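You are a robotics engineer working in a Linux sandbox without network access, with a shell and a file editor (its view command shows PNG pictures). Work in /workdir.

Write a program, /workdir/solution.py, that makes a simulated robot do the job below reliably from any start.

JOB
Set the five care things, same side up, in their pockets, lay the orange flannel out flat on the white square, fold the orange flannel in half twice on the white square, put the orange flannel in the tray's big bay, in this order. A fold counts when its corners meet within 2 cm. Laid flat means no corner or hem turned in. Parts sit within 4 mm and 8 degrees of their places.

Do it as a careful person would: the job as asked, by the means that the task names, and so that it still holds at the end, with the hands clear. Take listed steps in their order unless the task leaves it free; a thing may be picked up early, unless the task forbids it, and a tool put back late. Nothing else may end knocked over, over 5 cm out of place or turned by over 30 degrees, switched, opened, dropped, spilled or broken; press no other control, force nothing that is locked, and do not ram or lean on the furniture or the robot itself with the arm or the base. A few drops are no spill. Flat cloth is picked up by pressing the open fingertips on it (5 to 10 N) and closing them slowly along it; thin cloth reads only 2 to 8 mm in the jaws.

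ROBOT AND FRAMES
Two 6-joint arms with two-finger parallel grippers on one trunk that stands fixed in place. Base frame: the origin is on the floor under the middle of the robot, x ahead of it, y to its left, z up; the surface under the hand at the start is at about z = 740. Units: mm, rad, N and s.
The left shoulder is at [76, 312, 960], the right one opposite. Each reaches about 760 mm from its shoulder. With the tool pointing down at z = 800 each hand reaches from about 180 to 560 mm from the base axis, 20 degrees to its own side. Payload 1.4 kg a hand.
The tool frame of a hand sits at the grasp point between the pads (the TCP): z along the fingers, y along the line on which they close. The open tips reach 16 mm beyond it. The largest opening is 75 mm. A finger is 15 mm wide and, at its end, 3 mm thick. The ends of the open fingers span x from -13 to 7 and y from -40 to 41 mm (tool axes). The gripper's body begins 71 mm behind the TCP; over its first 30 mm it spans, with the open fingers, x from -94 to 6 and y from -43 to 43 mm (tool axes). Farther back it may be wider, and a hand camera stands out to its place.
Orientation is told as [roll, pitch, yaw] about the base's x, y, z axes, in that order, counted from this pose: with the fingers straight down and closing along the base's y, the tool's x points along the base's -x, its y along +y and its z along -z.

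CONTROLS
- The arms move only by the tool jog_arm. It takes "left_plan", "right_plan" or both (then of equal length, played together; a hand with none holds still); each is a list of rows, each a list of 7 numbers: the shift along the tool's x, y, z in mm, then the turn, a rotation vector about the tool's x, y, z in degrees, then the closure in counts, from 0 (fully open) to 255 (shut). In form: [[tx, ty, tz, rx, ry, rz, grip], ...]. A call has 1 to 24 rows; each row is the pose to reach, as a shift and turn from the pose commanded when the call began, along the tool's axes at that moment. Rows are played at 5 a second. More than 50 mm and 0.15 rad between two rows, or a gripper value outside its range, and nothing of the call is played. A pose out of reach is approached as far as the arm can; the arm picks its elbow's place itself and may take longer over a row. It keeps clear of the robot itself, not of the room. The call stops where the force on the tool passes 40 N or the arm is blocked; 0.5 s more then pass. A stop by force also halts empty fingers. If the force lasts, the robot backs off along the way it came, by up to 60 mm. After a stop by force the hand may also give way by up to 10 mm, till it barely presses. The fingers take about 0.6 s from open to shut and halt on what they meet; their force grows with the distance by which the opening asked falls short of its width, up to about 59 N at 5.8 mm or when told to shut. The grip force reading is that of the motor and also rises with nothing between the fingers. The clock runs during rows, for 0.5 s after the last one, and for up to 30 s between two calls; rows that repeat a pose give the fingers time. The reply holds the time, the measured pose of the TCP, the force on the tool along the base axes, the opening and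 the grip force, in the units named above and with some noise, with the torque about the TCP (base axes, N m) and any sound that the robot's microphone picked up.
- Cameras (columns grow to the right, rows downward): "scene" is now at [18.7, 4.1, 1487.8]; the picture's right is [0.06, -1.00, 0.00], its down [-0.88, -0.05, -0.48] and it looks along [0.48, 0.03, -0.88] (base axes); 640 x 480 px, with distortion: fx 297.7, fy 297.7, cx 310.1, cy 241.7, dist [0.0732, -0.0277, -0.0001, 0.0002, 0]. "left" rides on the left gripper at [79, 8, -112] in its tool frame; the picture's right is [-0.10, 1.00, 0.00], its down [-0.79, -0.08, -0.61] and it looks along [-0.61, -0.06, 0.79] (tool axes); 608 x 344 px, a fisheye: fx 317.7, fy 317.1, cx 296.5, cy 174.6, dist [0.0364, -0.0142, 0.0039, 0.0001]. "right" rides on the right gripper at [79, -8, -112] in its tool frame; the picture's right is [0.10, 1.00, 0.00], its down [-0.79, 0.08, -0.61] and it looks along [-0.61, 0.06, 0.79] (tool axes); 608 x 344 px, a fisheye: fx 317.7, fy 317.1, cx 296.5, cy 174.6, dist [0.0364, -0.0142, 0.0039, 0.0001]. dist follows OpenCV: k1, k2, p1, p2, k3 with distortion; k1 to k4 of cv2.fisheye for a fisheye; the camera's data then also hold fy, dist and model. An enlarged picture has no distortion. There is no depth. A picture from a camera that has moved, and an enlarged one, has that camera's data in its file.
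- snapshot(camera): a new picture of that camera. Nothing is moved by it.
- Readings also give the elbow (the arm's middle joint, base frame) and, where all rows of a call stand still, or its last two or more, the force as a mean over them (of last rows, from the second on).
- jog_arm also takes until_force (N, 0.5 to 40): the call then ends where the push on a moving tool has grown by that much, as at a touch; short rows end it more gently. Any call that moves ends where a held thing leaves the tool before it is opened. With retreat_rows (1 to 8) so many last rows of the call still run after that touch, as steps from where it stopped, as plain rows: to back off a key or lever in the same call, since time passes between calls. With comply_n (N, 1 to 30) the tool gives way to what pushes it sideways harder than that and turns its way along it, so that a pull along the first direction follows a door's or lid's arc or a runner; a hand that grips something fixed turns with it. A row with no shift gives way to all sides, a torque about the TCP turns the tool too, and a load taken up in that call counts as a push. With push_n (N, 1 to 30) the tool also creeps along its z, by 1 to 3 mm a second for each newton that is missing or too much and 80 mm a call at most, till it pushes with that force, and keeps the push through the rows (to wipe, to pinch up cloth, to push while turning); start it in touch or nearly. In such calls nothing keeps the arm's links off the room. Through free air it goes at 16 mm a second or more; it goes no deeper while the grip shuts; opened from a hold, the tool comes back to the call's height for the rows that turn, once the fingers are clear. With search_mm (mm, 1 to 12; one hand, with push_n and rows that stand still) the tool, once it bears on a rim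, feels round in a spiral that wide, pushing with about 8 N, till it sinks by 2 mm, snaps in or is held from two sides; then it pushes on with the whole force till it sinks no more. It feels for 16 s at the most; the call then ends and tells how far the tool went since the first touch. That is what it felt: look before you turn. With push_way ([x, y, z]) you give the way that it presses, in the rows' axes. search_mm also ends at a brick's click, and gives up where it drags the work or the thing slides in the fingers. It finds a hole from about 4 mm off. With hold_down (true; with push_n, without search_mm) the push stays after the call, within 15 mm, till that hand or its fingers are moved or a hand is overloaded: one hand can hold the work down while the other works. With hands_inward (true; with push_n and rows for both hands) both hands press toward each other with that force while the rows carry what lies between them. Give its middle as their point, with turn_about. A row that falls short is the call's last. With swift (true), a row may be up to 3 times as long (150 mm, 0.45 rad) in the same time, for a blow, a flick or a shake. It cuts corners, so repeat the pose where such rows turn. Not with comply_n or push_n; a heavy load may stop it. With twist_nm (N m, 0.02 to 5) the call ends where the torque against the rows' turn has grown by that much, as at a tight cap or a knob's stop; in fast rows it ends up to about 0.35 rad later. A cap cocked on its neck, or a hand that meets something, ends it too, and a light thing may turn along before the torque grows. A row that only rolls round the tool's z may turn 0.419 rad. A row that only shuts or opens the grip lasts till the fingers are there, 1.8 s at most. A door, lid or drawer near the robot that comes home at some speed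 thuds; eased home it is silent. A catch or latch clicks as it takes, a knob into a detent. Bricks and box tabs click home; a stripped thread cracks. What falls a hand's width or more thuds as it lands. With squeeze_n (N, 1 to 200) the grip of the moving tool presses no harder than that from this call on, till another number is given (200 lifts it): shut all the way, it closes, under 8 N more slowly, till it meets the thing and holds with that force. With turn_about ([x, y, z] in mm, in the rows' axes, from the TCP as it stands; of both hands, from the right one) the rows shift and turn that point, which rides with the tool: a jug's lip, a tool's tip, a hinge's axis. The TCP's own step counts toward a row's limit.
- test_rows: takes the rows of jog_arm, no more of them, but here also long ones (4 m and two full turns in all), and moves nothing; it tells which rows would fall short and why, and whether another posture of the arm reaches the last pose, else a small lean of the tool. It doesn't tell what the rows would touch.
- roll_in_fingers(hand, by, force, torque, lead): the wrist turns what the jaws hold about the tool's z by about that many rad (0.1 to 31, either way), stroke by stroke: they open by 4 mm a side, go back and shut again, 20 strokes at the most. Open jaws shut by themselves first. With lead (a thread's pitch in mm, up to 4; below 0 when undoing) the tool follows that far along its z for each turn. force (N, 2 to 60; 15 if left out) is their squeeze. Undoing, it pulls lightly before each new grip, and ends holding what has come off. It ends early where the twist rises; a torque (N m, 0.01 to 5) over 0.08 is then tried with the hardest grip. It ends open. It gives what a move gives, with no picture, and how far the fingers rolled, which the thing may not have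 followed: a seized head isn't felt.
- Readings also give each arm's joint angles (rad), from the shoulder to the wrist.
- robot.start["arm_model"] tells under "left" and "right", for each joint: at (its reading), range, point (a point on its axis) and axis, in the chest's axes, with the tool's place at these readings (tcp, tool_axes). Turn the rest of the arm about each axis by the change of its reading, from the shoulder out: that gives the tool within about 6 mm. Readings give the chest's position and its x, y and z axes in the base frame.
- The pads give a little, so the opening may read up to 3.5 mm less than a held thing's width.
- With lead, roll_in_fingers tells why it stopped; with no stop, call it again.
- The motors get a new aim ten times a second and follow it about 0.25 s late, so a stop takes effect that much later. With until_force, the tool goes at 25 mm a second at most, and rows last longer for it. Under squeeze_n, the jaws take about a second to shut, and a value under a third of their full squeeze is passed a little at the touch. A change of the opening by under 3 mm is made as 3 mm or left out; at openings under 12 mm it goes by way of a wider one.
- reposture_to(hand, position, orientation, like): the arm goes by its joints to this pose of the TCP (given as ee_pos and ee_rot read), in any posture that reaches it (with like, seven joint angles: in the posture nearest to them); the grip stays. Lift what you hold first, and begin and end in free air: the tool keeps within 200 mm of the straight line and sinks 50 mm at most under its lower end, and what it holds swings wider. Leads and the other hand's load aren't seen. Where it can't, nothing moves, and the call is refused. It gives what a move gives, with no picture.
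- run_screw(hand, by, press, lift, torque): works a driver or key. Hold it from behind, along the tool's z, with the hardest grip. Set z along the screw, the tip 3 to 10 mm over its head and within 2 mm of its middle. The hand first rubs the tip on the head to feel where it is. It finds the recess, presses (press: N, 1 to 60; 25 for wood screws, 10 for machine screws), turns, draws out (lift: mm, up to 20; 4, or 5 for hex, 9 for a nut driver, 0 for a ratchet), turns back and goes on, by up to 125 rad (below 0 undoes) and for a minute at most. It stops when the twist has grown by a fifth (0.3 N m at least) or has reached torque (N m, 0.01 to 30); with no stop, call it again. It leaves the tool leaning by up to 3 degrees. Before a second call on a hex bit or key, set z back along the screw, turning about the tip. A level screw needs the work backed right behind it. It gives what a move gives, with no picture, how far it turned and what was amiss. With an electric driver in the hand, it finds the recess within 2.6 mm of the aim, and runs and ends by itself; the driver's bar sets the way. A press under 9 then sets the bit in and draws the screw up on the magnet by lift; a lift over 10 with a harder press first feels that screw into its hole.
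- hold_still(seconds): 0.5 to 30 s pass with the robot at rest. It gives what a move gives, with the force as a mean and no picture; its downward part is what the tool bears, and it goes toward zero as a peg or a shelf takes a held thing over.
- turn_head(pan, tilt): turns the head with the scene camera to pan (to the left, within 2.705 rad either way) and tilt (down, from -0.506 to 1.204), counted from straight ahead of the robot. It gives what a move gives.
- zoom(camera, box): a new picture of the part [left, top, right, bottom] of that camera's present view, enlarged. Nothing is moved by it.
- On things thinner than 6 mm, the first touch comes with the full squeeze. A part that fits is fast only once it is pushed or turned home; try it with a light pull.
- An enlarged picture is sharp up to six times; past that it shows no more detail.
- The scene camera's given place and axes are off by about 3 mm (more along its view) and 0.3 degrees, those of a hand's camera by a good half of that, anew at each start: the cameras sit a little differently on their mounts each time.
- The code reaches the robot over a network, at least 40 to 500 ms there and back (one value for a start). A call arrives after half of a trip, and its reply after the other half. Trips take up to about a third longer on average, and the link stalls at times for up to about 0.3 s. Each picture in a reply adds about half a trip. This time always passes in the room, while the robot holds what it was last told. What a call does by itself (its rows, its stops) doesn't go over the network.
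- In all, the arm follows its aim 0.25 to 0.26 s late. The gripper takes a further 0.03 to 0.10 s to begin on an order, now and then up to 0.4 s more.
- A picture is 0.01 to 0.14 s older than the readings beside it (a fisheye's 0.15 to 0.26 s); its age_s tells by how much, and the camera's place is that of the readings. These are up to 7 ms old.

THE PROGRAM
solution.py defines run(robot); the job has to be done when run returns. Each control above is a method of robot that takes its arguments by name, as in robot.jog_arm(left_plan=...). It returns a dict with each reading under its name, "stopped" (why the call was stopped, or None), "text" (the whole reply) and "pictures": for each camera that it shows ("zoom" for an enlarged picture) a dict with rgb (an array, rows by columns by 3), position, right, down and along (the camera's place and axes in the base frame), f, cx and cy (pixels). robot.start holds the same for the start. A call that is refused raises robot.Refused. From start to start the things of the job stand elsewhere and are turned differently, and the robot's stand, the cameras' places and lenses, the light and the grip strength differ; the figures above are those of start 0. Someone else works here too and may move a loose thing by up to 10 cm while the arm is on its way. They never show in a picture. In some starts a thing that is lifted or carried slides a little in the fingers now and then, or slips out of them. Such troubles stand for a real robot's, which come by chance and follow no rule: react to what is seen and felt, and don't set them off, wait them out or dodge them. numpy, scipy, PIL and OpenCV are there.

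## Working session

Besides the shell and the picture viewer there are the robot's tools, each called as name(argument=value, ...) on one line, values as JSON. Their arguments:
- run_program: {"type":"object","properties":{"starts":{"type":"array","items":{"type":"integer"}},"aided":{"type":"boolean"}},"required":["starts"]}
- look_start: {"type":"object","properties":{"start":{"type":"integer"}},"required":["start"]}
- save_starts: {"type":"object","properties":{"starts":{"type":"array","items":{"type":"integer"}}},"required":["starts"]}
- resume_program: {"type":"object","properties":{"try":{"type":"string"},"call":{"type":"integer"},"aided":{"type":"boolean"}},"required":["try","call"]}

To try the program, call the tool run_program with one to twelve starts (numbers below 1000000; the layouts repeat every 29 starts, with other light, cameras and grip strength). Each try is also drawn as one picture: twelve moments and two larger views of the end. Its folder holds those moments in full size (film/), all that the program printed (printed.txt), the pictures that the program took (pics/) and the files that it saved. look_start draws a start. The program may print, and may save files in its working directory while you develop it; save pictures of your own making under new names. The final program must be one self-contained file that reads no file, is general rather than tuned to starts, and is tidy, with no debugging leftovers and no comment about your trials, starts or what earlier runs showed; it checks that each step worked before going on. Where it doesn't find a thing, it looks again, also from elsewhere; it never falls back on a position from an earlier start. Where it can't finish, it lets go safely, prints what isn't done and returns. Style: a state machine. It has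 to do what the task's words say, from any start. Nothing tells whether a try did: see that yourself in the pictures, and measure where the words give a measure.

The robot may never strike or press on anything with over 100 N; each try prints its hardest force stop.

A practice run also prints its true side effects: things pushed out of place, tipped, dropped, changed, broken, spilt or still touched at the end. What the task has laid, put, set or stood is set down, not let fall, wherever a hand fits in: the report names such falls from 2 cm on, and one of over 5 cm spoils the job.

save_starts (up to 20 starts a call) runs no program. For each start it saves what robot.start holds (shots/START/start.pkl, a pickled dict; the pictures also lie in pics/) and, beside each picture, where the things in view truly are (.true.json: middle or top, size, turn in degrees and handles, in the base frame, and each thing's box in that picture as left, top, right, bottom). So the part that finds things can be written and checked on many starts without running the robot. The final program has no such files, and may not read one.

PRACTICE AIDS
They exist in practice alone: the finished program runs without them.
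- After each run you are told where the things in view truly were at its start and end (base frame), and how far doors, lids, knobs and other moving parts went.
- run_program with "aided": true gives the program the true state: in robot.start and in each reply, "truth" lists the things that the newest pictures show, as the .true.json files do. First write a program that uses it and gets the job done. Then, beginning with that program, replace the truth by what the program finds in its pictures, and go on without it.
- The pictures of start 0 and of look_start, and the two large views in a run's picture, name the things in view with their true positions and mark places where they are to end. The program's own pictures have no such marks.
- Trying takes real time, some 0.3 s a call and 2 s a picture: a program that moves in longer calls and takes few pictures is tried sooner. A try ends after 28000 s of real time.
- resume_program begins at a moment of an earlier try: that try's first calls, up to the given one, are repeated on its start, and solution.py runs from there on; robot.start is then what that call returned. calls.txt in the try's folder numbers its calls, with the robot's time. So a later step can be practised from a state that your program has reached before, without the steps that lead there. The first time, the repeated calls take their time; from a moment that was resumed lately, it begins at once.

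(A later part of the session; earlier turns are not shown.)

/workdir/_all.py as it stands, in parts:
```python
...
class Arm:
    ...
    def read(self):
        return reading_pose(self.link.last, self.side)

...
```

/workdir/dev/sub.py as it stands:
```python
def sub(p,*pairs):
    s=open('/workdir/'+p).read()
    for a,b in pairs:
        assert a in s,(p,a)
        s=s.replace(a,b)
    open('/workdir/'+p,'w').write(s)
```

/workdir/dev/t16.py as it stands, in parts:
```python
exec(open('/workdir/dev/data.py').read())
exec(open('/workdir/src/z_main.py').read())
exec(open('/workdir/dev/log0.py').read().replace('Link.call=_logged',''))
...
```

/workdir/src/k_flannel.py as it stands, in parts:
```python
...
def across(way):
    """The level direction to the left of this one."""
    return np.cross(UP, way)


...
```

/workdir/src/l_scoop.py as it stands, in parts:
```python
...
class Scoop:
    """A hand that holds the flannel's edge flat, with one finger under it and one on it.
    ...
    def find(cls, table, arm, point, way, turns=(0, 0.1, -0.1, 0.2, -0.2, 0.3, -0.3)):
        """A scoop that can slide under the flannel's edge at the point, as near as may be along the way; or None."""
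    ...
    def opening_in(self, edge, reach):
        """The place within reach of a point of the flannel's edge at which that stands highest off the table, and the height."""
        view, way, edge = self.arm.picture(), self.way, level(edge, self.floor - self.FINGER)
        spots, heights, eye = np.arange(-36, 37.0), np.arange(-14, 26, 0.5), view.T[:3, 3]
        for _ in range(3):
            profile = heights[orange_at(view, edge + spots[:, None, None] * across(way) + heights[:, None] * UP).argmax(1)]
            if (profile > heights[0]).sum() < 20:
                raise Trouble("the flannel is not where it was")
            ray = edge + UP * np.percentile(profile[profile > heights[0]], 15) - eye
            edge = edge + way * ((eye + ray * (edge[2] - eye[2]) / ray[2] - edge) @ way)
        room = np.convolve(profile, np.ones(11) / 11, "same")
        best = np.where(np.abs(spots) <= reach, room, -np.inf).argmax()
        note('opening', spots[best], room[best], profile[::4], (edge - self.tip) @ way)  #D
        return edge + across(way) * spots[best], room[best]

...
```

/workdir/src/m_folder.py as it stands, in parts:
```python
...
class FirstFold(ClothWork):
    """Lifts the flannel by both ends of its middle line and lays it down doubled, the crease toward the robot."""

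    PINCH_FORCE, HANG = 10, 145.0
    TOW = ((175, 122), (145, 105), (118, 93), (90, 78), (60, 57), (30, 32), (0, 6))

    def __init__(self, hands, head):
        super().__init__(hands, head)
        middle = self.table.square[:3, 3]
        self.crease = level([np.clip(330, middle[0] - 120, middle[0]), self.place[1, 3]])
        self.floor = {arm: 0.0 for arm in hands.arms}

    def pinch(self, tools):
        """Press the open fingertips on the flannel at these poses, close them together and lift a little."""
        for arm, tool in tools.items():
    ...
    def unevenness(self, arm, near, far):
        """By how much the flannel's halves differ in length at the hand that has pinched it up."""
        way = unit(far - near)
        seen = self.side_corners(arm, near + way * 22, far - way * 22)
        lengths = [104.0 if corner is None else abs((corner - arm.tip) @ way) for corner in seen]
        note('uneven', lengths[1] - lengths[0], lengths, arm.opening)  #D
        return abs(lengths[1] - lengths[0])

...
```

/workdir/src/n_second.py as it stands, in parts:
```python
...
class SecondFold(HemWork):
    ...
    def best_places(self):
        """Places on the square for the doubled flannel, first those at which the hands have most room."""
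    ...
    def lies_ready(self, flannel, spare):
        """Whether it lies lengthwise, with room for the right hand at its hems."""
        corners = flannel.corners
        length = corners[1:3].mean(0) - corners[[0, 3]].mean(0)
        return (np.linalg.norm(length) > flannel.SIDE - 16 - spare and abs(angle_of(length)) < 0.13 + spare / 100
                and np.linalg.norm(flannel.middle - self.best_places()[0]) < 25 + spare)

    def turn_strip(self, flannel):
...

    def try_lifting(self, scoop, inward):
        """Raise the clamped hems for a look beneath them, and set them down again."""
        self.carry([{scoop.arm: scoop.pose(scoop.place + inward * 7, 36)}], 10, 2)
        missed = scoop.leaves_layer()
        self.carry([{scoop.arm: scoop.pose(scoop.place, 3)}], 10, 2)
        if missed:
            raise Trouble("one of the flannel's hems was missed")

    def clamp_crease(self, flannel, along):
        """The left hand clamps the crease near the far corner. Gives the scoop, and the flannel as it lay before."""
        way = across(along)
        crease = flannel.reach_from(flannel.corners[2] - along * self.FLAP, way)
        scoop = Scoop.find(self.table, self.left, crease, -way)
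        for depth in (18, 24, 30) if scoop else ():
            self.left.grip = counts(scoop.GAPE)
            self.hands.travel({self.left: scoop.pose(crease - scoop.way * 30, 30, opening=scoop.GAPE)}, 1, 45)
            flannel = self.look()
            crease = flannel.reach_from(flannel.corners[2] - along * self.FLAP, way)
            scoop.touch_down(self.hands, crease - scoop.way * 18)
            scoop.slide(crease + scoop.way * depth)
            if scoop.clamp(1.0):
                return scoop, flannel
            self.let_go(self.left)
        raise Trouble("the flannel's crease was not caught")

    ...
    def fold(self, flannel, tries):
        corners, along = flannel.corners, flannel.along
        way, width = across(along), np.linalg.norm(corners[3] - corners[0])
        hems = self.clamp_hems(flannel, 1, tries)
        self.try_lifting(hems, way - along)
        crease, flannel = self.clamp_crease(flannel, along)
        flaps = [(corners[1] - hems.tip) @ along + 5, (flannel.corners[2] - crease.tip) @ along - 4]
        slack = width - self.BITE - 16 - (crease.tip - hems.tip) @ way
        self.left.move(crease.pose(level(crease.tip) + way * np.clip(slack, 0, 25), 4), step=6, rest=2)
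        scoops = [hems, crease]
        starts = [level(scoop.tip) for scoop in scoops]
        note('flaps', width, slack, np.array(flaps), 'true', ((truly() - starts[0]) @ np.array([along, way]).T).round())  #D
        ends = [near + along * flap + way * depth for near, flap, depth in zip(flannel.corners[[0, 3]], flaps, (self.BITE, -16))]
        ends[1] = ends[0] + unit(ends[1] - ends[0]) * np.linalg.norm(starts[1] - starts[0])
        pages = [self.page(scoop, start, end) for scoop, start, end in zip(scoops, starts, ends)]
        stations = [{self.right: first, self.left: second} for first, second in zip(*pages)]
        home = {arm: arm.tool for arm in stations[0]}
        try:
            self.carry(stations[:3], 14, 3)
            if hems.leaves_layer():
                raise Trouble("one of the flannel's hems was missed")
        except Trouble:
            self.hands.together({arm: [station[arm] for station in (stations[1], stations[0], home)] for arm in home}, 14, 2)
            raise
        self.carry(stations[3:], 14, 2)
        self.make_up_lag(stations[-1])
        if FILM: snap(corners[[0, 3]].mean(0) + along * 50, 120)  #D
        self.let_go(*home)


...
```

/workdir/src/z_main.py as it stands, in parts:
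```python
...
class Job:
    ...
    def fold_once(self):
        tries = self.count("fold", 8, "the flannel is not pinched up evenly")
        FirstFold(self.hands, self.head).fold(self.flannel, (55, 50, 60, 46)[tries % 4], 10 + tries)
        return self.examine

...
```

```bash
cd /workdir; for x in runs/*; do grep -H -E 'uneven|TRUE1' $x/notes.txt 2>/dev/null | sed -E 's/np.float64\(([0-9]+\.[0-9])[0-9]*\)/\1/g; s/flannel \[\[.*TRUE1/TRUE1/' | cut -c6-130 | awk '!/TRUE1/{print; n=0} /TRUE1/{if(n++<1)print}' ; done | grep -B3 -A1 uneven | tail -120; ls runs | tr '\n' ' '
```

```text
054_start6/notes.txt:[19] snap TRUE1 gaps [-1, 23] [-3, -8] at [[266.0, 41.0, 741.0], [274.0, 299.0, 741.0]]
055_start6/notes.txt:[23] TRUE1 gaps [64, 2] [31, -4] at [[251.0, 50.0, 741.0], [274.0, 303.0, 741.0]]
057_start6/notes.txt:[138] snap TRUE1 gaps [37, 13] [40, 25] at [[360.0, 27.0, 741.0], [314.0, 265.0, 741.0]]
058_start13/notes.txt:[64] uneven 6.67 2.1
058_start13/notes.txt:[65] uneven 1.34 2.7
058_start13/notes.txt:[75] TRUE1 gaps [1, -1] [35, 10] at [[482.0, 41.0, 741.0], [424.0, 287.0, 741.0]]
058_start14/notes.txt:[90] uneven 21.83 2.4
058_start14/notes.txt:[91] uneven -7.2 2.0
058_start14/notes.txt:[101] TRUE1 gaps [25, 19] [10, 0] at [[459.0, -37.0, 741.0], [470.0, 220.0, 741.0]]
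058_start16/notes.txt:[65] uneven 0.63 2.2
058_start16/notes.txt:[66] uneven -5.94 2.2
058_start16/notes.txt:[76] TRUE1 gaps [2, -3] [-1, -4] at [[481.0, -2.0, 741.0], [480.0, 255.0, 741.0]]
058_start4/notes.txt:[64] uneven -0.0 2.4
058_start4/notes.txt:[65] uneven -8.02 2.0
058_start4/notes.txt:[75] TRUE1 gaps [1, -5] [1, -4] at [[479.0, 3.0, 741.0], [480.0, 260.0, 741.0]]
059_start4/notes.txt:[6] TRUE1 gaps [1, -5] [1, -4] at [[479.0, 3.0, 741.0], [480.0, 260.0, 741.0]]
060_start4/notes.txt:[6] TRUE1 gaps [1, -5] [1, -4] at [[479.0, 3.0, 741.0], [480.0, 260.0, 741.0]]
061_start4/notes.txt:[6] TRUE1 gaps [1, -5] [1, -4] at [[479.0, 3.0, 741.0], [480.0, 260.0, 741.0]]
062_start13/notes.txt:[64] uneven -4.4 2.5
062_start13/notes.txt:[65] uneven -3.79 2.3
062_start13/notes.txt:[78] TRUE1 gaps [-3, -6] [2, -4] at [[442.0, 35.0, 741.0], [438.0, 291.0, 741.0]]
062_start14/notes.txt:[90] uneven -2.53 2.4
062_start14/notes.txt:[91] uneven -8.8 2.4
062_start14/notes.txt:[104] TRUE1 gaps [0, -5] [-3, -4] at [[443.0, -28.0, 741.0], [440.0, 228.0, 741.0]]
062_start15/notes.txt:[64] uneven -0.68 2.0
062_start15/notes.txt:[65] uneven -3.77 2.4
062_start15/notes.txt:[78] TRUE1 gaps [-2, -4] [3, -4] at [[444.0, 1.0, 741.0], [427.0, 259.0, 741.0]]
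062_start16/notes.txt:[64] uneven 25.65 2.2
062_start16/notes.txt:[65] uneven -3.61 2.2
062_start16/notes.txt:[78] TRUE1 gaps [12, 5] [-1, 3] at [[424.0, -11.0, 741.0], [439.0, 246.0, 741.0]]
062_start4/notes.txt:[64] uneven 2.42 2.4
062_start4/notes.txt:[65] uneven -19.05 2.4
062_start4/notes.txt:[79] TRUE1 gaps [-1, 3] [-12, 4] at [[442.0, 8.0, 741.0], [438.0, 263.0, 741.0]]
--
069_start14/notes.txt:[2] TRUE1 gaps [-5, -1] [-4, 0] at [[261.0, 21.0, 741.0], [514.0, 58.0, 741.0]]
070_start14/notes.txt:[2] TRUE1 gaps [-5, -1] [-4, 0] at [[261.0, 21.0, 741.0], [514.0, 58.0, 741.0]]
071_start14/notes.txt:[2] TRUE1 gaps [-5, -1] [-4, 0] at [[261.0, 21.0, 741.0], [514.0, 58.0, 741.0]]
074_start13/notes.txt:[64] uneven 1.93 2.5
074_start13/notes.txt:[65] uneven -3.64 2.7
074_start13/notes.txt:[78] TRUE1 gaps [-4, -2] [1, -3] at [[445.0, 32.0, 741.0], [439.0, 291.0, 741.0]]
074_start14/notes.txt:[89] uneven 0.01 2.0
074_start14/notes.txt:[90] uneven -19.91 2.4
074_start14/notes.txt:[103] TRUE1 gaps [0, 3] [-11, 2] at [[444.0, -29.0, 742.0], [440.0, 228.0, 741.0]]
074_start15/notes.txt:[64] uneven -1.89 2.0
074_start15/notes.txt:[65] uneven 2.61 2.4
074_start15/notes.txt:[78] TRUE1 gaps [3, 0] [8, -2] at [[440.0, -4.0, 741.0], [423.0, 256.0, 741.0]]
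074_start16/notes.txt:[70] uneven 23.21 2.5
074_start16/notes.txt:[71] uneven -4.65 2.3
074_start16/notes.txt:[85] TRUE1 gaps [16, 5] [0, 2] at [[422.0, -10.0, 741.0], [440.0, 248.0, 741.0]]
074_start4/notes.txt:[67] uneven 1.34 2.0
074_start4/notes.txt:[68] uneven -8.47 2.0
074_start4/notes.txt:[82] TRUE1 gaps [-3, -4] [-1, -4] at [[440.0, 4.0, 742.0], [440.0, 260.0, 741.0]]
074_start6/notes.txt:[64] uneven 2.64 2.0
074_start6/notes.txt:[65] uneven -3.82 2.0
074_start6/notes.txt:[79] TRUE1 gaps [-1, -6] [-1, -5] at [[440.0, 36.0, 741.0], [440.0, 291.0, 741.0]]
--
092_start4/notes.txt:[2] TRUE1 gaps [-5, 3] [-4, 0] at [[240.0, 72.0, 742.0], [495.0, 73.0, 741.0]]
093_start13/notes.txt:[2] TRUE1 gaps [-2, 4] [-4, -1] at [[249.0, 104.0, 741.0], [507.0, 111.0, 741.0]]
094_start15/notes.txt:[2] TRUE1 gaps [1, -2] [-2, -7] at [[251.0, 66.0, 741.0], [508.0, 94.0, 741.0]]
095_start13/notes.txt:[67] uneven 21.46 2.3
095_start13/notes.txt:[68] uneven -3.56 2.3
095_start13/notes.txt:[81] TRUE1 gaps [10, 7] [-1, 6] at [[428.0, 22.0, 741.0], [440.0, 280.0, 741.0]]
095_start15/notes.txt:[67] uneven 0.51 2.0
095_start15/notes.txt:[68] uneven -7.97 2.4
095_start15/notes.txt:[81] TRUE1 gaps [0, 11] [-11, 5] at [[441.0, -8.0, 741.0], [430.0, 254.0, 741.0]]
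095_start4/notes.txt:[64] uneven 3.04 2.4
095_start4/notes.txt:[65] uneven -17.89 2.4
095_start4/notes.txt:[79] TRUE1 gaps [-1, 3] [-11, 4] at [[441.0, 7.0, 741.0], [438.0, 262.0, 741.0]]
--
103_start13/notes.txt:[2] TRUE1 gaps [10, 7] [-1, 6] at [[428.0, 22.0, 741.0], [440.0, 280.0, 741.0]]
104_start15/notes.txt:[2] TRUE1 gaps [0, 11] [-11, 5] at [[441.0, -8.0, 741.0], [430.0, 254.0, 741.0]]
107_start15/notes.txt:[2] TRUE1 gaps [0, 11] [-11, 5] at [[441.0, -8.0, 741.0], [430.0, 254.0, 741.0]]
108_start13/notes.txt:[312] uneven -14.96 2.3
108_start13/notes.txt:[325] TRUE1 gaps [20, 23] [-20, 18] at [[421.0, 20.0, 741.0], [438.0, 280.0, 741.0]]
108_start15/notes.txt:[385] uneven -1.02 2.0
108_start15/notes.txt:[386] uneven 11.24 2.4
108_start15/notes.txt:[399] TRUE1 gaps [0, -9] [18, -7] at [[441.0, 4.0, 741.0], [415.0, 260.0, 741.0]]
108_start4/notes.txt:[244] uneven 0.51 2.0
108_start4/notes.txt:[245] uneven -14.86 2.4
108_start4/notes.txt:[259] TRUE1 gaps [-3, 4] [-13, 3] at [[442.0, 4.0, 741.0], [439.0, 260.0, 741.0]]
108_start6/notes.txt:[201] uneven -3.14 2.0
108_start6/notes.txt:[215] TRUE1 gaps [7, 2] [1, 3] at [[424.0, 25.0, 741.0], [438.0, 283.0, 741.0]]
--
124_start6/notes.txt:[2] TRUE1 gaps [3, -6] [2, -1] at [[248.0, 146.0, 741.0], [507.0, 154.0, 741.0]]
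125_start6/notes.txt:[2] TRUE1 gaps [3, -6] [2, -1] at [[248.0, 146.0, 741.0], [507.0, 154.0, 741.0]]
126_start6/notes.txt:[2] TRUE1 gaps [3, -6] [2, -1] at [[248.0, 146.0, 741.0], [507.0, 154.0, 741.0]]
141_start22/notes.txt:[343] uneven 1.25 [108.4, 109.7] 2.4
141_start22/notes.txt:[344] uneven -7.29 [105.3, 98.0] 2.4
141_start22/notes.txt:[356] TRUE1 gaps [0, -2] [-2, -3] at [[439.0, 1.0, 741.0], [437.0, 259.0, 741.0]]
141_start3/notes.txt:[316] uneven 0.07 [109.8, 109.8] 2.1
141_start3/notes.txt:[317] uneven -5.37 [107.5, 102.1] 2.2
141_start3/notes.txt:[330] TRUE1 gaps [-1, -7] [0, -5] at [[440.0, 39.0, 741.0], [440.0, 295.0, 741.0]]
148_start128/notes.txt:[293] uneven 0.09 [109.6, 109.7] 2.1
148_start128/notes.txt:[294] uneven -14.74 [101.7, 86.9] 2.3
148_start128/notes.txt:[335] uneven -0.24 [108.8, 108.5] 2.1
148_start128/notes.txt:[336] uneven -2.69 [104.1, 101.4] 2.1
149_start128/notes.txt:[2] TRUE1 gaps [-3, -5] [1, -4] at [[444.0, -32.0, 741.0], [438.0, 225.0, 741.0]]
150_start128/notes.txt:[2] TRUE1 gaps [-3, -5] [1, -4] at [[444.0, -32.0, 741.0], [438.0, 225.0, 741.0]]
153_start100/notes.txt:[236] uneven 3.71 [110.3, 114.0] 2.2
153_start100/notes.txt:[237] uneven -10.11 [103.8, 93.7] 2.3
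153_start100/notes.txt:[275] uneven 25.05 [88.8, 113.8] 2.2
153_start100/notes.txt:[313] uneven 6.73 [89.8, 96.5] 2.2
153_start100/notes.txt:[314] uneven -1.29 [106.8, 105.5] 2.2
003_start22 004_start0 005_start0 005_start13 005_start23 006_start0 007_start0 008_start0 009_start0 010_start0 011_start0 012_start29 013_start0 013_start29 013_start58 013_start87 014_start0 014_start29 014_start58 015_start0 015_start29 015_start58 015_start87 016_start87 017_start87 018_start87 019_start87 020_start0 020_start29 020_start58 020_start87 021_start87 022_start87 023_start87 024_start87 025_start0 025_start29 025_start58 025_start87 026_start87 027_start87 028_start87 029_start87 030_start87 031_start87 032_start87 033_start87 034_start87 035_start87 036_start10 036_start17 036_start20 036_start22 036_start24 036_start28 037_start8 038_start8 039_start20 039_start8 040_start20 040_start22 040_start4 040_start8 041_start10 041_start13 041_start4 041_start8 042_start16 043_start13 043_start15 043_start24 043_start6 044_start13 045_start0 045_start15 045_start23 045_start4 046_start10 046_start13 046_start15 046_start16 046_start21 046_start23 047_start15 047_start16 047_start25 048_start15 048_start6 049_start6 050_start6 051_start13 051_start14 051_start6 052_start6 053_start6 054_start6 055_start6 056_start6 057_start6 058_start13 058_start14 058_start16 058_start4 059_start4 060_start4 061_start4 062_start13 062_start14 062_start15 062_start16 062_start4 062_start6 063_start14 064_start14 065_start14 066_start14 067_start14 068_start14 069_start14 070_start14 071_start14 072_start14 073_start14 074_start13 074_start14 074_start15 074_start16 074_start4 074_start6 075_start15 076_start15 077_start15 078_start15 079_start15 080_start15 081_start15 082_start15 083_start4 084_start15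 085_start4 086_start15 087_start4 088_start15 089_start13 090_start6 091_start15 092_start4 093_start13 094_start15 095_start13 095_start15 095_start4 096_start15 097_start15 098_start4 099_start15 100_start15 101_start15 102_start4 103_start13 104_start15 105_start15 106_start15 107_start15 108_start13 108_start15 108_start4 108_start6 109_start4 110_start6 111_start4 112_start6 113_start4 114_start15 115_start4 116_start15 117_start13 118_start13 119_start13 120_start13 121_start13 122_start6 123_start6 124_start6 125_start6 126_start6 127_start6 128_start6 129_start6 130_start6 131_start6 132_start6 133_start6 134_start6 135_start6 136_start6 137_start6 138_start6 139_start6 140_start6 141_start22 141_start3 142_start3 143_start3 144_start3 145_start3 146_start3 147_start3 148_start128 149_start128 150_start128 151_start3 152_start3 153_start100 
```

```bash
cd /workdir; cat > /tmp/e.py <<'E'
exec(open('/workdir/dev/sub.py').read())
s=open('src/n_second.py').read()
a=s.index('    def try_lifting'); b=s.index('    def clamp_crease')
open('src/n_second.py','w').write(s[:a]+s[b:])
sub('src/n_second.py',("        self.try_lifting(hems, way - along)\n",""),
("""                and np.linalg.norm(flannel.middle - self.best_places()[0]) < 25 + spare)""",
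"""                and np.linalg.norm(flannel.middle - self.best_places()[0]) < 25 + spare
                and Scoop.find(self.table, self.right, corners[1] - flannel.along * 15, across(flannel.along)) is not None)"""))
sub('src/l_scoop.py',("best = np.where(np.abs(spots) <= reach, room, -np.inf).argmax()","best = np.where(np.abs(spots) <= reach, np.minimum(room, 12) - 0.05 * np.abs(spots), -np.inf).argmax()"),
('"""The place within reach of a point of the flannel\'s edge at which that stands highest off the table, and the height."""',
 '"""The nearest place within reach of a point of the flannel\'s edge at which that stands well off the table, and the height."""'))
sub('src/m_folder.py',("return abs(lengths[1] - lengths[0])","return abs(lengths[1] - lengths[0] + self.SKEW[arm.side])"),
('''    """Lifts the flannel by both ends of its middle line and lays it down doubled, the crease toward the robot."""

    PINCH_FORCE, HANG = 10, 145.0
''','''    """Lifts the flannel by both ends of its middle line and lays it down doubled, the crease toward the robot.

    SKEW: by how much the far half of the pinched flannel looks too short from each hand."""

    PINCH_FORCE, HANG, SKEW = 10, 145.0, {"left": 4.0, "right": 0.0}
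'''))
sub('src/z_main.py',("(55, 50, 60, 46)[tries % 4], 10 + tries)","(55, 50, 60, 46)[tries % 4], 9 + tries)"))
E
python3 /tmp/e.py; cat dev/mk.sh; dev/mk.sh dev/log0.py src/z_main.py dev/main.py; python3 -c "import solution"; cat src/j_porter.py src/h_survey.py
```

```text
#!/bin/bash
cd /workdir; (for f in src/[a-y]_*.py; do cat $f; echo; echo; done; for f in "$@"; do cat $f; echo; done) > solution.py
python3 -m py_compile solution.py
class Porter:
    """Carries out one leg: takes a thing, carries it and leaves it."""

    SQUEEZE, MARGIN, OVER_POCKET = 24, 14.0, TRAY_TOP - POCKET_FLOOR + 7

    def __init__(self, hands, leg):
        self.hands, self.table, self.leg = hands, hands.table, leg
        self.arm, self.thing, self.kind = leg.arm, leg.thing, leg.thing.kind
        self.grasp, self.heading, self.origin, self.hold = leg.grasps[0], leg.headings[0], leg.thing.T, None

    def spot(self):
        """The thing's pose as this arm reckons, from the hand's camera; it has to be near where it was seen before."""
        view, known = self.arm.picture(), self.origin
        lean = 0.12 if known[2, 3] - TABLE > 8 else 0.012
        T, match = fit_thing(view, self.kind, known, (6, 6, 4, lean, lean, 0.15), 7.0)
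        T = self.at_likely_distance(view, T, known, [1, 1, 3])
        off, turn = offset_from(T, known, self.kind)
        note('spot', self.kind.name, (T[:3, 3] - known[:3, 3]).round(1), turn, match)  #D
        if match < 0.5 or off > 15 or turn > 0.25:
            raise Trouble(f"the {self.kind.name} is not where it was")
        return T

    def at_likely_distance(self, view, seen, expected, weight, trust=0.0):
        """A picture tells the direction to a thing better than its distance: blend that with what was expected."""
        middle = [0, 0, self.grasp.height]
        ray = unit(apply(seen, middle) - view.T[:3, 3])
        pull = np.multiply(weight, ray)
        error = (pull @ (apply(expected, middle) - apply(seen, middle))) / (pull @ ray)
        return shifted(seen, ray * (error - trust * np.clip(error, -8, 8)))

    def take(self):
        """Close the jaws on the thing."""
        arm, grasp = self.arm, self.grasp
        self.thing.sure = False
        arm.grip = counts(grasp.width + grasp.SPARE_TO_TAKE)
        away = grasp.tool(self.origin, self.heading, grasp.BACK, 10)
        self.hands.travel({arm: away})
        arm.settle(away, grasp.tool(self.origin, self.heading), 4.0, 1)
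        seen = self.spot()
        self.heading += 0 if self.kind.round else wrap(yaw_of(seen) - yaw_of(self.origin), math.pi)
        near = grasp.tool(seen, self.heading, grasp.BACK * 0.7, 4)
        arm.settle(near, grasp.tool(seen, self.heading), 2.0, 3)
        seen = self.spot()
        tool = grasp.tool(seen, self.heading)
        arm.glide(near, tool, until_force=14)
        note('at grasp', (inverse(tool) @ arm.tool)[:3, 3], self.hands.link.last['stopped'])  #D
        if np.linalg.norm(arm.tool[:3, 3] - tool[:3, 3]) > 6:
            raise Trouble(f"the fingers did not get round the {self.kind.name}")
        arm.set_opening(0, 3, 5, squeeze_n=self.SQUEEZE)
        self.hold = self.squared(inverse(arm.tool) @ seen)
        note('closed', arm.opening, self.hands.link.last[arm.side + '_grasp_force'], self.hold[:3, 3])  #D
        self.check_grip()

    def squared(self, hold):
        """The pose in the jaws of a thing that they have centred and lined up with their pads."""
        closing = np.array([0.0, 1.0, 0.0])
        side = unit(closing - hold[:3, 2] * hold[1, 2]) if self.kind.round else hold[:3, self.grasp.across]
        hold = nudged(hold, [0, 0, 0, *np.cross(side, closing * np.sign(side[1]))], PAD)
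        return shifted(hold, -closing * hold[1, 3])

    def holding(self):
        return self.hold is not None and -6 < self.arm.opening - self.grasp.width < 3

    def check_grip(self, stopped=None):
        if not self.holding():
            raise Trouble(f"the {self.kind.name} is not in the jaws")
        if stopped:
            raise Trouble(stopped)

    def polar(self, T, heading, tilt):
        bearing = self.arm.bearing(T[:3, 3])
        return np.array([np.linalg.norm(T[:2, 3] - self.arm.kin.foot), bearing, wrap(heading - bearing), tilt])

    def route(self, first, last, bulge):
        """A way between two polar poses, swung out by the bulge and no higher than need be, with its cost."""
        arm, way = self.arm, []
        length = np.abs(last - first) @ [1, (first[0] + last[0]) / 2, 120, 160] + abs(bulge)
        for s in np.linspace(0, 1, 3 + int(length / 28)):
            radius, bearing, roll, tilt = first + s * (last - first) + [bulge * math.sin(math.pi * s), 0, 0, 0]
            way.append(pose(tool_axes(bearing + roll, tilt), [*(arm.kin.foot + radius * rot_z(bearing)[:2, 0]), TABLE]))
        load = apply(self.hold, np.vstack([self.kind.hull, self.kind.hull * [1, 0.33, 1]]))
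        points = np.array([apply(T, np.vstack([load, hand_points(self.grasp.width)])) for T in way])
        under = TABLE - points[:, :len(load), 2].min(1)
        heights = self.table.lifts(points, self.MARGIN, self.thing) - under
        heights[0] = max(heights[0], arm.tool[2, 3] - TABLE - under[0] + 8)
        heights[-1] = max(heights[-1], self.leg.goal[2, 3] - TABLE + (self.OVER_POCKET + 6 if self.leg.pocket else self.MARGIN))
        heights = ndimage.maximum_filter1d(heights, 5, mode="nearest")
        way = [shifted(T, UP * h) for T, h in zip(way, heights + under)]
        if any(arm.easy_joints(T, 0.4) is None for T in way):
            return math.inf, bulge, way
        return (1 + (heights / 25) ** 2).sum(), bulge, way

    def carry(self):
        """Carry the thing to just over its goal, round what stands in the way rather than high over it."""
        arm, leg = self.arm, self.leg
        first = self.polar(arm.tool, self.heading, self.grasp.tilt)
        last = self.polar(leg.grasps[1].tool(leg.goal, leg.headings[1]), leg.headings[1], leg.grasps[1].tilt)
        cost, _, way = min(self.route(first, last, bulge) for bulge in (0, -50, 50, -100, 100, -160))
        note('carry', cost, _, np.array([T[2, 3] - TABLE for T in way]).round())  #D
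        self.check_grip(arm.move(way[0], step=12, lead=arm.offset))
        self.check_grip(arm.move(*way[1:], step=35, rest=3, lead=arm.offset))
        self.heading, self.grasp = leg.headings[1], leg.grasps[1]
        if self.kind is not self.grasp.kind:
            self.hold = self.hold @ self.kind.own
            self.kind = self.thing.kind = self.grasp.kind

    def look_at_load(self):
        """Measure how the thing sits in the jaws, and give its goal as this arm reckons."""
        arm, view = self.arm, self.arm.picture()
        expected = view.tool @ self.hold
        T, match = fit_thing(view, self.kind, expected, (4, 1, 4, 0.02, 0.08, 0.03), axes=view.tool[:3, :3])
        if match < 0.55:
            T, match = self.search_jaws(view, match) or (T, match)
        note('load', match, (inverse(view.tool) @ T)[:3, 3] - self.hold[:3, 3], np.degrees(rotvec(T[:3, :3] @ expected[:3, :3].T)))  #D
        if match > 0.45:
            trust = self.kind.ranging * (match > 0.62)
            if np.linalg.norm(np.cross(T[:3, 2], expected[:3, 2])) < 0.07:
                T = nudged(T, [0, 0, 0, *rotvec(expected[:3, :3] @ T[:3, :3].T)], apply(T, [0, 0, self.grasp.height]))
            self.hold = inverse(view.tool) @ self.at_likely_distance(view, T, expected, [1, 1, 0.15], trust)
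        self.thing.T, goal = view.tool @ self.hold, self.leg.goal
        if self.leg.pocket:
            goal = view.T @ inverse(self.hands.sight_tray(arm, view)) @ goal
        self.thing.T = view.tool @ self.hold
        turn = yaw_of(inverse(goal) @ self.thing.T)
        return goal @ pose(rot_z(turn if self.kind.round else turn - wrap(turn, math.pi)), [0, 0, 0])

    def search_jaws(self, view, match):
        """A clearly better fit for a thing that has slid or turned in the jaws, or None."""
        for pivot, slide in itertools.product((0, 0.25, -0.25), ((0, 0, 8), (8, 0, 0), (-8, 0, 0), (0, 0, 15))):
            guess = view.tool @ nudged(self.hold, [*slide, 0, pivot, 0], PAD)
            fit = fit_thing(view, self.kind, guess, (5, 1, 5, 0.02, 0.15, 0.03), axes=view.tool[:3, :3])
            if fit[1] > max(0.7, match + 0.25):
                return fit
        return None

    def tool_over(self, goal, height):
        return goal @ pose(np.eye(3), [0, 0, height]) @ inverse(self.hold)

    def aim(self, aside):
        """Bring the thing to rest just over its pocket; gives the pose to lower it to."""
        goal = shifted(self.look_at_load(), aside)
        for _ in range(4):
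            self.arm.settle(self.tool_over(goal, self.OVER_POCKET), self.tool_over(goal, 0))
            self.check_grip()
            goal = shifted(self.look_at_load(), aside)
            miss = inverse(goal) @ self.thing.T
            note('aim', miss[:3, 3], np.degrees(rotvec(miss[:3, :3])), 'tray', (inverse(self.leg.goal)[:3, :3] @ goal[:3, :3] @ miss[:3, 3]).round(1), true_miss(self))  #D
            if np.linalg.norm(miss[:2, 3]) + 40 * np.linalg.norm(rotvec(miss[:3, :3])) < 1.8:
                break
        return goal

    def lower(self, goal, height, force):
        """Lower the thing from this height toward its pocket's floor; gives the height that is left."""
        arm = self.arm
        arm.glide(self.tool_over(goal, height), self.tool_over(goal, -2), 4, until_force=force)
        self.check_grip()
        note('lowered', (inverse(goal) @ arm.tool @ self.hold)[:3, 3], bool(self.hands.link.last['stopped']), arm.force)  #D
        return (inverse(goal) @ arm.tool @ self.hold)[2, 3]

    def seat(self):
        """Lower the thing into its pocket; if it bears on the rim, lift it and aim anew, a little to one side."""
        arm, rim = self.arm, TRAY_TOP - POCKET_FLOOR
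        for aside in ((0, 0), (0, 0), (1.8, 0), (-1.8, 0), (0, 1.8), (0, -1.8)):
            goal = self.aim(rot_z(self.heading) @ [*aside, 0])
            left = self.lower(goal, self.OVER_POCKET, 9)
            if 4 < left < rim + 1:
                left = self.lower(goal, left, 12)
            if left < rim - 5:
                return
            self.check_grip(arm.move(self.tool_over(goal, self.OVER_POCKET + 2), step=10, rest=3, lead=arm.offset))
        raise Trouble(f"the {self.kind.name} does not go into its pocket")

    def set_down(self):
        """Lower the thing onto the table: upright, if the hand can be turned so."""
        arm = self.arm
        over = self.tool_over(self.look_at_load(), self.MARGIN)
        if arm.easy_joints(shifted(over, -UP * 21), 0.35) is None:
            over = shifted(arm.tool, UP * (self.leg.goal[2, 3] + self.MARGIN - self.thing.T[2, 3]))
        arm.settle(over, shifted(over, -UP * 10), 4.0, 2)
        arm.glide(over, shifted(over, -UP * (self.MARGIN + 7)), 4, until_force=7)
        self.check_grip()

    def run(self):
        self.take()
        self.carry()
        if self.leg.pocket:
            self.seat()
        else:
            self.set_down()
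        self.let_go()

    def let_go(self):
        self.thing.T, self.thing.pocket, self.hold = self.leg.goal, self.leg.pocket, None
        self.arm.set_opening(self.grasp.width + self.grasp.SPARE_TO_LEAVE, 3, 1)
        self.hands.back_off(self.arm, self.grasp.BACK)

    def give_up(self):
        """End the leg safely. A thing that is still in the jaws is set down, back where it stood if that can be."""
        arm = self.arm
        if self.hold is not None:
            arm.set_opening(0, 1, 4)
        if not self.holding():
            arm.set_opening(max(arm.opening, min(75.0, arm.opening + 10) if arm.opening > 8 else 0), 2)
            self.hands.back_off(arm, 30)
            return
        try:
            if self.leg.pocket:
                self.leg = Leg(0, arm, self.thing, (self.grasp,) * 2, self.leg.headings[:1] * 2, self.origin, None)
            self.carry()
            self.set_down()
        except Trouble:
            arm.play(arm.poses([arm.joints]) + [shifted(arm.read(), -UP * d) for d in range(5, 90, 5)], until_force=8)
        self.let_go()
def hide_things(view, things, grow=3):
    """The view's mask with these things added."""
    mask = getattr(view, "hidden", np.zeros(view.rgb.shape[:2], np.uint8)).copy()
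    for thing in things:
        cover(mask, view, apply(thing.T, thing.kind.hull), grow)
    return mask


def largest_part(mask):
    labels, count = ndimage.label(mask)
    return labels == 1 + np.bincount(labels.ravel())[1:].argmax() if count else labels > 0


def offset_from(T, place, kind):
    """How far (mm) and by what turn (rad) a thing is off a place."""
    turn = 0.0 if kind.round else abs(wrap(yaw_of(T) - yaw_of(place), math.pi))
    return np.linalg.norm(T[:2, 3] - place[:2, 3]), turn


def fits_around(view, kind, guess, spread):
    """Fits of a thing from a guess; one that lies on its side is tried with its top every way."""
    if kind.upright is kind:
        return [fit_thing(view, kind, guess, spread)]
    return [fit_thing(view, kind, guess @ pose(rot_z(turn), [0, 0, 0]), spread[:5] + (0.3,), 7.0)
            for turn in np.arange(8) * math.pi / 4]


class Survey:
    """Keeps the table's model up to date from the scene camera; the arms have to be parked."""

    def __init__(self, head, table):
        self.head, self.table = head, table

    def all(self):
        self.head.overview()
        view = self.tray()
        self.cloth()
        found = [thing for kind in KINDS for pocket in kind.pockets for thing in self.in_pocket(view, kind, pocket)]
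        for kind in (BRUSH, TIN, JAR, ERASER):
            while sum(thing.kind.upright is kind for thing in found) < len(kind.pockets):
                thing = self.loose(kind, found)
                if thing is None:
                    break
                found.append(thing)
        self.table.things = found

    def tray(self):
        view = self.head.close_up_of(self.table.tray, TRAY_SIZE)
        hidden = hide_things(view, [thing for thing in self.table.things if thing.pocket])
        tray, share = self.head.fit_flat(view, tray_edges, self.table.tray, (8, 6, 4, 3, 2, 1.5, 1), hidden)
        note('tray', tray[:2, 3], math.degrees(yaw_of(tray)), share)  #D
        if share < 0.55:
            other, other_share, other_view = self.head.find_tray()
            if other_share > share:
                tray, share, view = other, other_share, other_view
        if share < 0.3:
            raise Missing("the tray is not to be seen")
        self.table.tray = tray
        return view

    def cloth(self):
        grid = ground_grid(self.head.TABLE_LOW, self.head.TABLE_HIGH, TABLE + 4, 3.0)
        mask = largest_part(from_above(self.head.wide, cloth_mask(self.head.wide), grid) > 127)
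        if mask.sum() > 200:
            (x, y), (length, width), turn = cv2.minAreaRect(np.float32(grid[mask][:, :2]))
            self.table.cloth = (flat_pose(x, y, math.radians(turn)), (length + 8, width + 8, 18.0))

    def in_pocket(self, view, kind, pocket):
        """The thing at a pocket, if there is one: seated, or caught on the rim."""
        place, rim = self.table.pocket_pose(pocket), TRAY_TOP - POCKET_FLOOR
        T, match = fit_thing(view, kind, place, reach=3.0, above=rim + 1)
        off, turn = offset_from(T, place, kind)
        if match > 0.3: note('pocket', kind.name, off, math.degrees(turn), match)  #D
        if match > 0.7 and off < 3.2 and turn < 0.1:
            return [Thing(kind, T, pocket)]
        caught = [place @ nudged(np.eye(4), [*way * 2, rim / 2, *way[::-1] * [1, -1] * rim / kind.size[1::-1], 0])
                  for way in np.array([[1, 0], [-1, 0], [0, 1], [0, -1]])] + [shifted(place, UP * rim)]
        fits = [fit_thing(view, kind, guess, (3, 3, 1.5, 0.05, 0.05, 0.1), 4.0, rim) for guess in caught] if match > 0.25 else []
        if fits: note('caught', [(offset_from(T, place, kind)[0].round(1), round(m, 2)) for T, m in fits])  #D
        T, match = max(fits, key=lambda fit: fit[1] - offset_from(fit[0], place, kind)[0] / 40, default=(None, 0))
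        return [Thing(kind, T)] if match > 0.7 else []

    def support(self, T):
        """The height of what a thing at this place would stand on."""
        local = apply(inverse(self.table.tray), T[:3, 3])
        if plan_distance(local, TRAY_SIZE, 8) > 0:
            return 0.0
        return BAY_FLOOR if plan_distance(local - BAY_CENTRE, BAY_SIZE, 0) < -15 else TRAY_TOP - 3

    def loose(self, kind, found):
        """One more thing of the kind, apart from those found; or None."""
        head, known = self.head, [thing for thing in self.table.things if thing.kind.upright is kind]
        guesses = [likely_places(head.wide, shape, head.TABLE_LOW, head.TABLE_HIGH, 5) for shape in [kind] + kind.lying[:1]]
        guesses = [T for rank in range(5) for places in guesses for T in places[rank:rank + 1]]
        best, tried = (0.5, None), []
        for guess in guesses + [thing.T for thing in known]:
            if any(thing.covers(guess[:3, 3], 8) for thing in found) or any(np.linalg.norm(guess[:2, 3] - p) < 20 for p in tried):
                continue
            for thing in known:
                if thing.sure and thing.T is not guess and np.all(offset_from(guess, thing.T, kind) < np.array([7, 0.2])):
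                    return thing
            tried.append(guess[:2, 3])
            match, thing = self.closer_look(kind, guess)
            if match > best[0] and not any(other.covers(thing.T[:3, 3], 8) for other in found):
                best = (match, thing)
            if best[0] > 0.7:
                break
        return best[1]

    def closer_look(self, kind, near):
        view, base = self.head.close_up_of(near, kind.size, 45), self.support(near)
        spread = (6, 6, 4, 0.2, 0.2, 0.15) if base else (6, 6, 0.01, 1e-4, 1e-4, 0.15)
        best = (0.0, None)
        for shape in [kind] + kind.lying:
            for guess in likely_places(view, shape, near[:2, 3] - 75, near[:2, 3] + 75, 1, base, 1.5):
                for T, match in fits_around(view, shape, guess, spread):
                    note('look', shape.name, shape.size, T[:3, 3], math.degrees(yaw_of(T)), match)  #D
                    match -= 0 if shape is kind else 0.1
                    if match > best[0]:
                        best = (match, Thing(shape, T, sure=match > 0.8 and base == 0))
            if best[0] > 0.88:
                break
        return best
```

run_program(starts=[116])

```text
start 116: the program ran to its end; ended at 1389 s after 623 calls; force stops 0; side effects: none; picture: runs/154_start116/film.png
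truly, at the start (base frame, mm): wooden care tray middle [550.0, -190.0, 751.0], turned 153.0 degrees; small wax tin middle [418.0, 399.0, 753.0], turned -83.0 degrees; crepe eraser middle [727.0, -449.0, 754.0], turned 77.0 degrees; small wax tin middle [494.0, -426.0, 753.0], turned 133.0 degrees; cream jar middle [551.0, 378.0, 764.0], turned -99.0 degrees; welt brush middle [682.0, 381.0, 758.0], turned 80.0 degrees; orange flannel middle [468.0, 167.0, 749.0], its own corners [[376.0, 80.0, 741.0], [512.0, 12.0, 743.0], [565.0, 255.0, 741.0], [421.0, 317.0, 741.0]], 57% lying open; white square top [397.0, 180.0, 740.0], turned -90.0 degrees; tray's big bay top [609.0, -220.0, 745.0], turned 153.0 degrees
truly, at the end (base frame, mm): wooden care tray middle [550.0, -190.0, 751.0], turned 153.0 degrees; small wax tin middle [458.0, -221.0, 762.0], turned 162.0 degrees; crepe eraser middle [401.0, -191.0, 763.0], turned 153.0 degrees; small wax tin middle [521.0, -100.0, 762.0], turned 172.0 degrees; cream jar middle [490.0, -161.0, 773.0], turned 165.0 degrees; welt brush middle [447.0, -97.0, 767.0], turned 153.0 degrees; orange flannel middle [398.0, 169.0, 744.0], its own corners [[293.0, 310.0, 741.0], [279.0, 53.0, 741.0], [488.0, 32.0, 741.0], [517.0, 286.0, 742.0]], 87% lying open; white square top [397.0, 180.0, 740.0], turned -90.0 degrees; tray's big bay top [609.0, -220.0, 745.0], turned 153.0 degrees
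Trouble: the wax tin is not where it was.
Trouble: the welt brush is not in the jaws.
Trouble: the flannel was not pinched up evenly.
Trouble: a row fell short.
Trouble: the flannel was not pinched up evenly.
Trouble: the flannel was not pinched up evenly.
Trouble: the flannel was not pinched up evenly.
Trouble: the flannel was not pinched up evenly.
Trouble: a row fell short.
Not done: lay the flannel out flat; fold the flannel once; fold the flannel again; put the flannel in the bay; put the tray back (the flannel does not come to lie flat).
```

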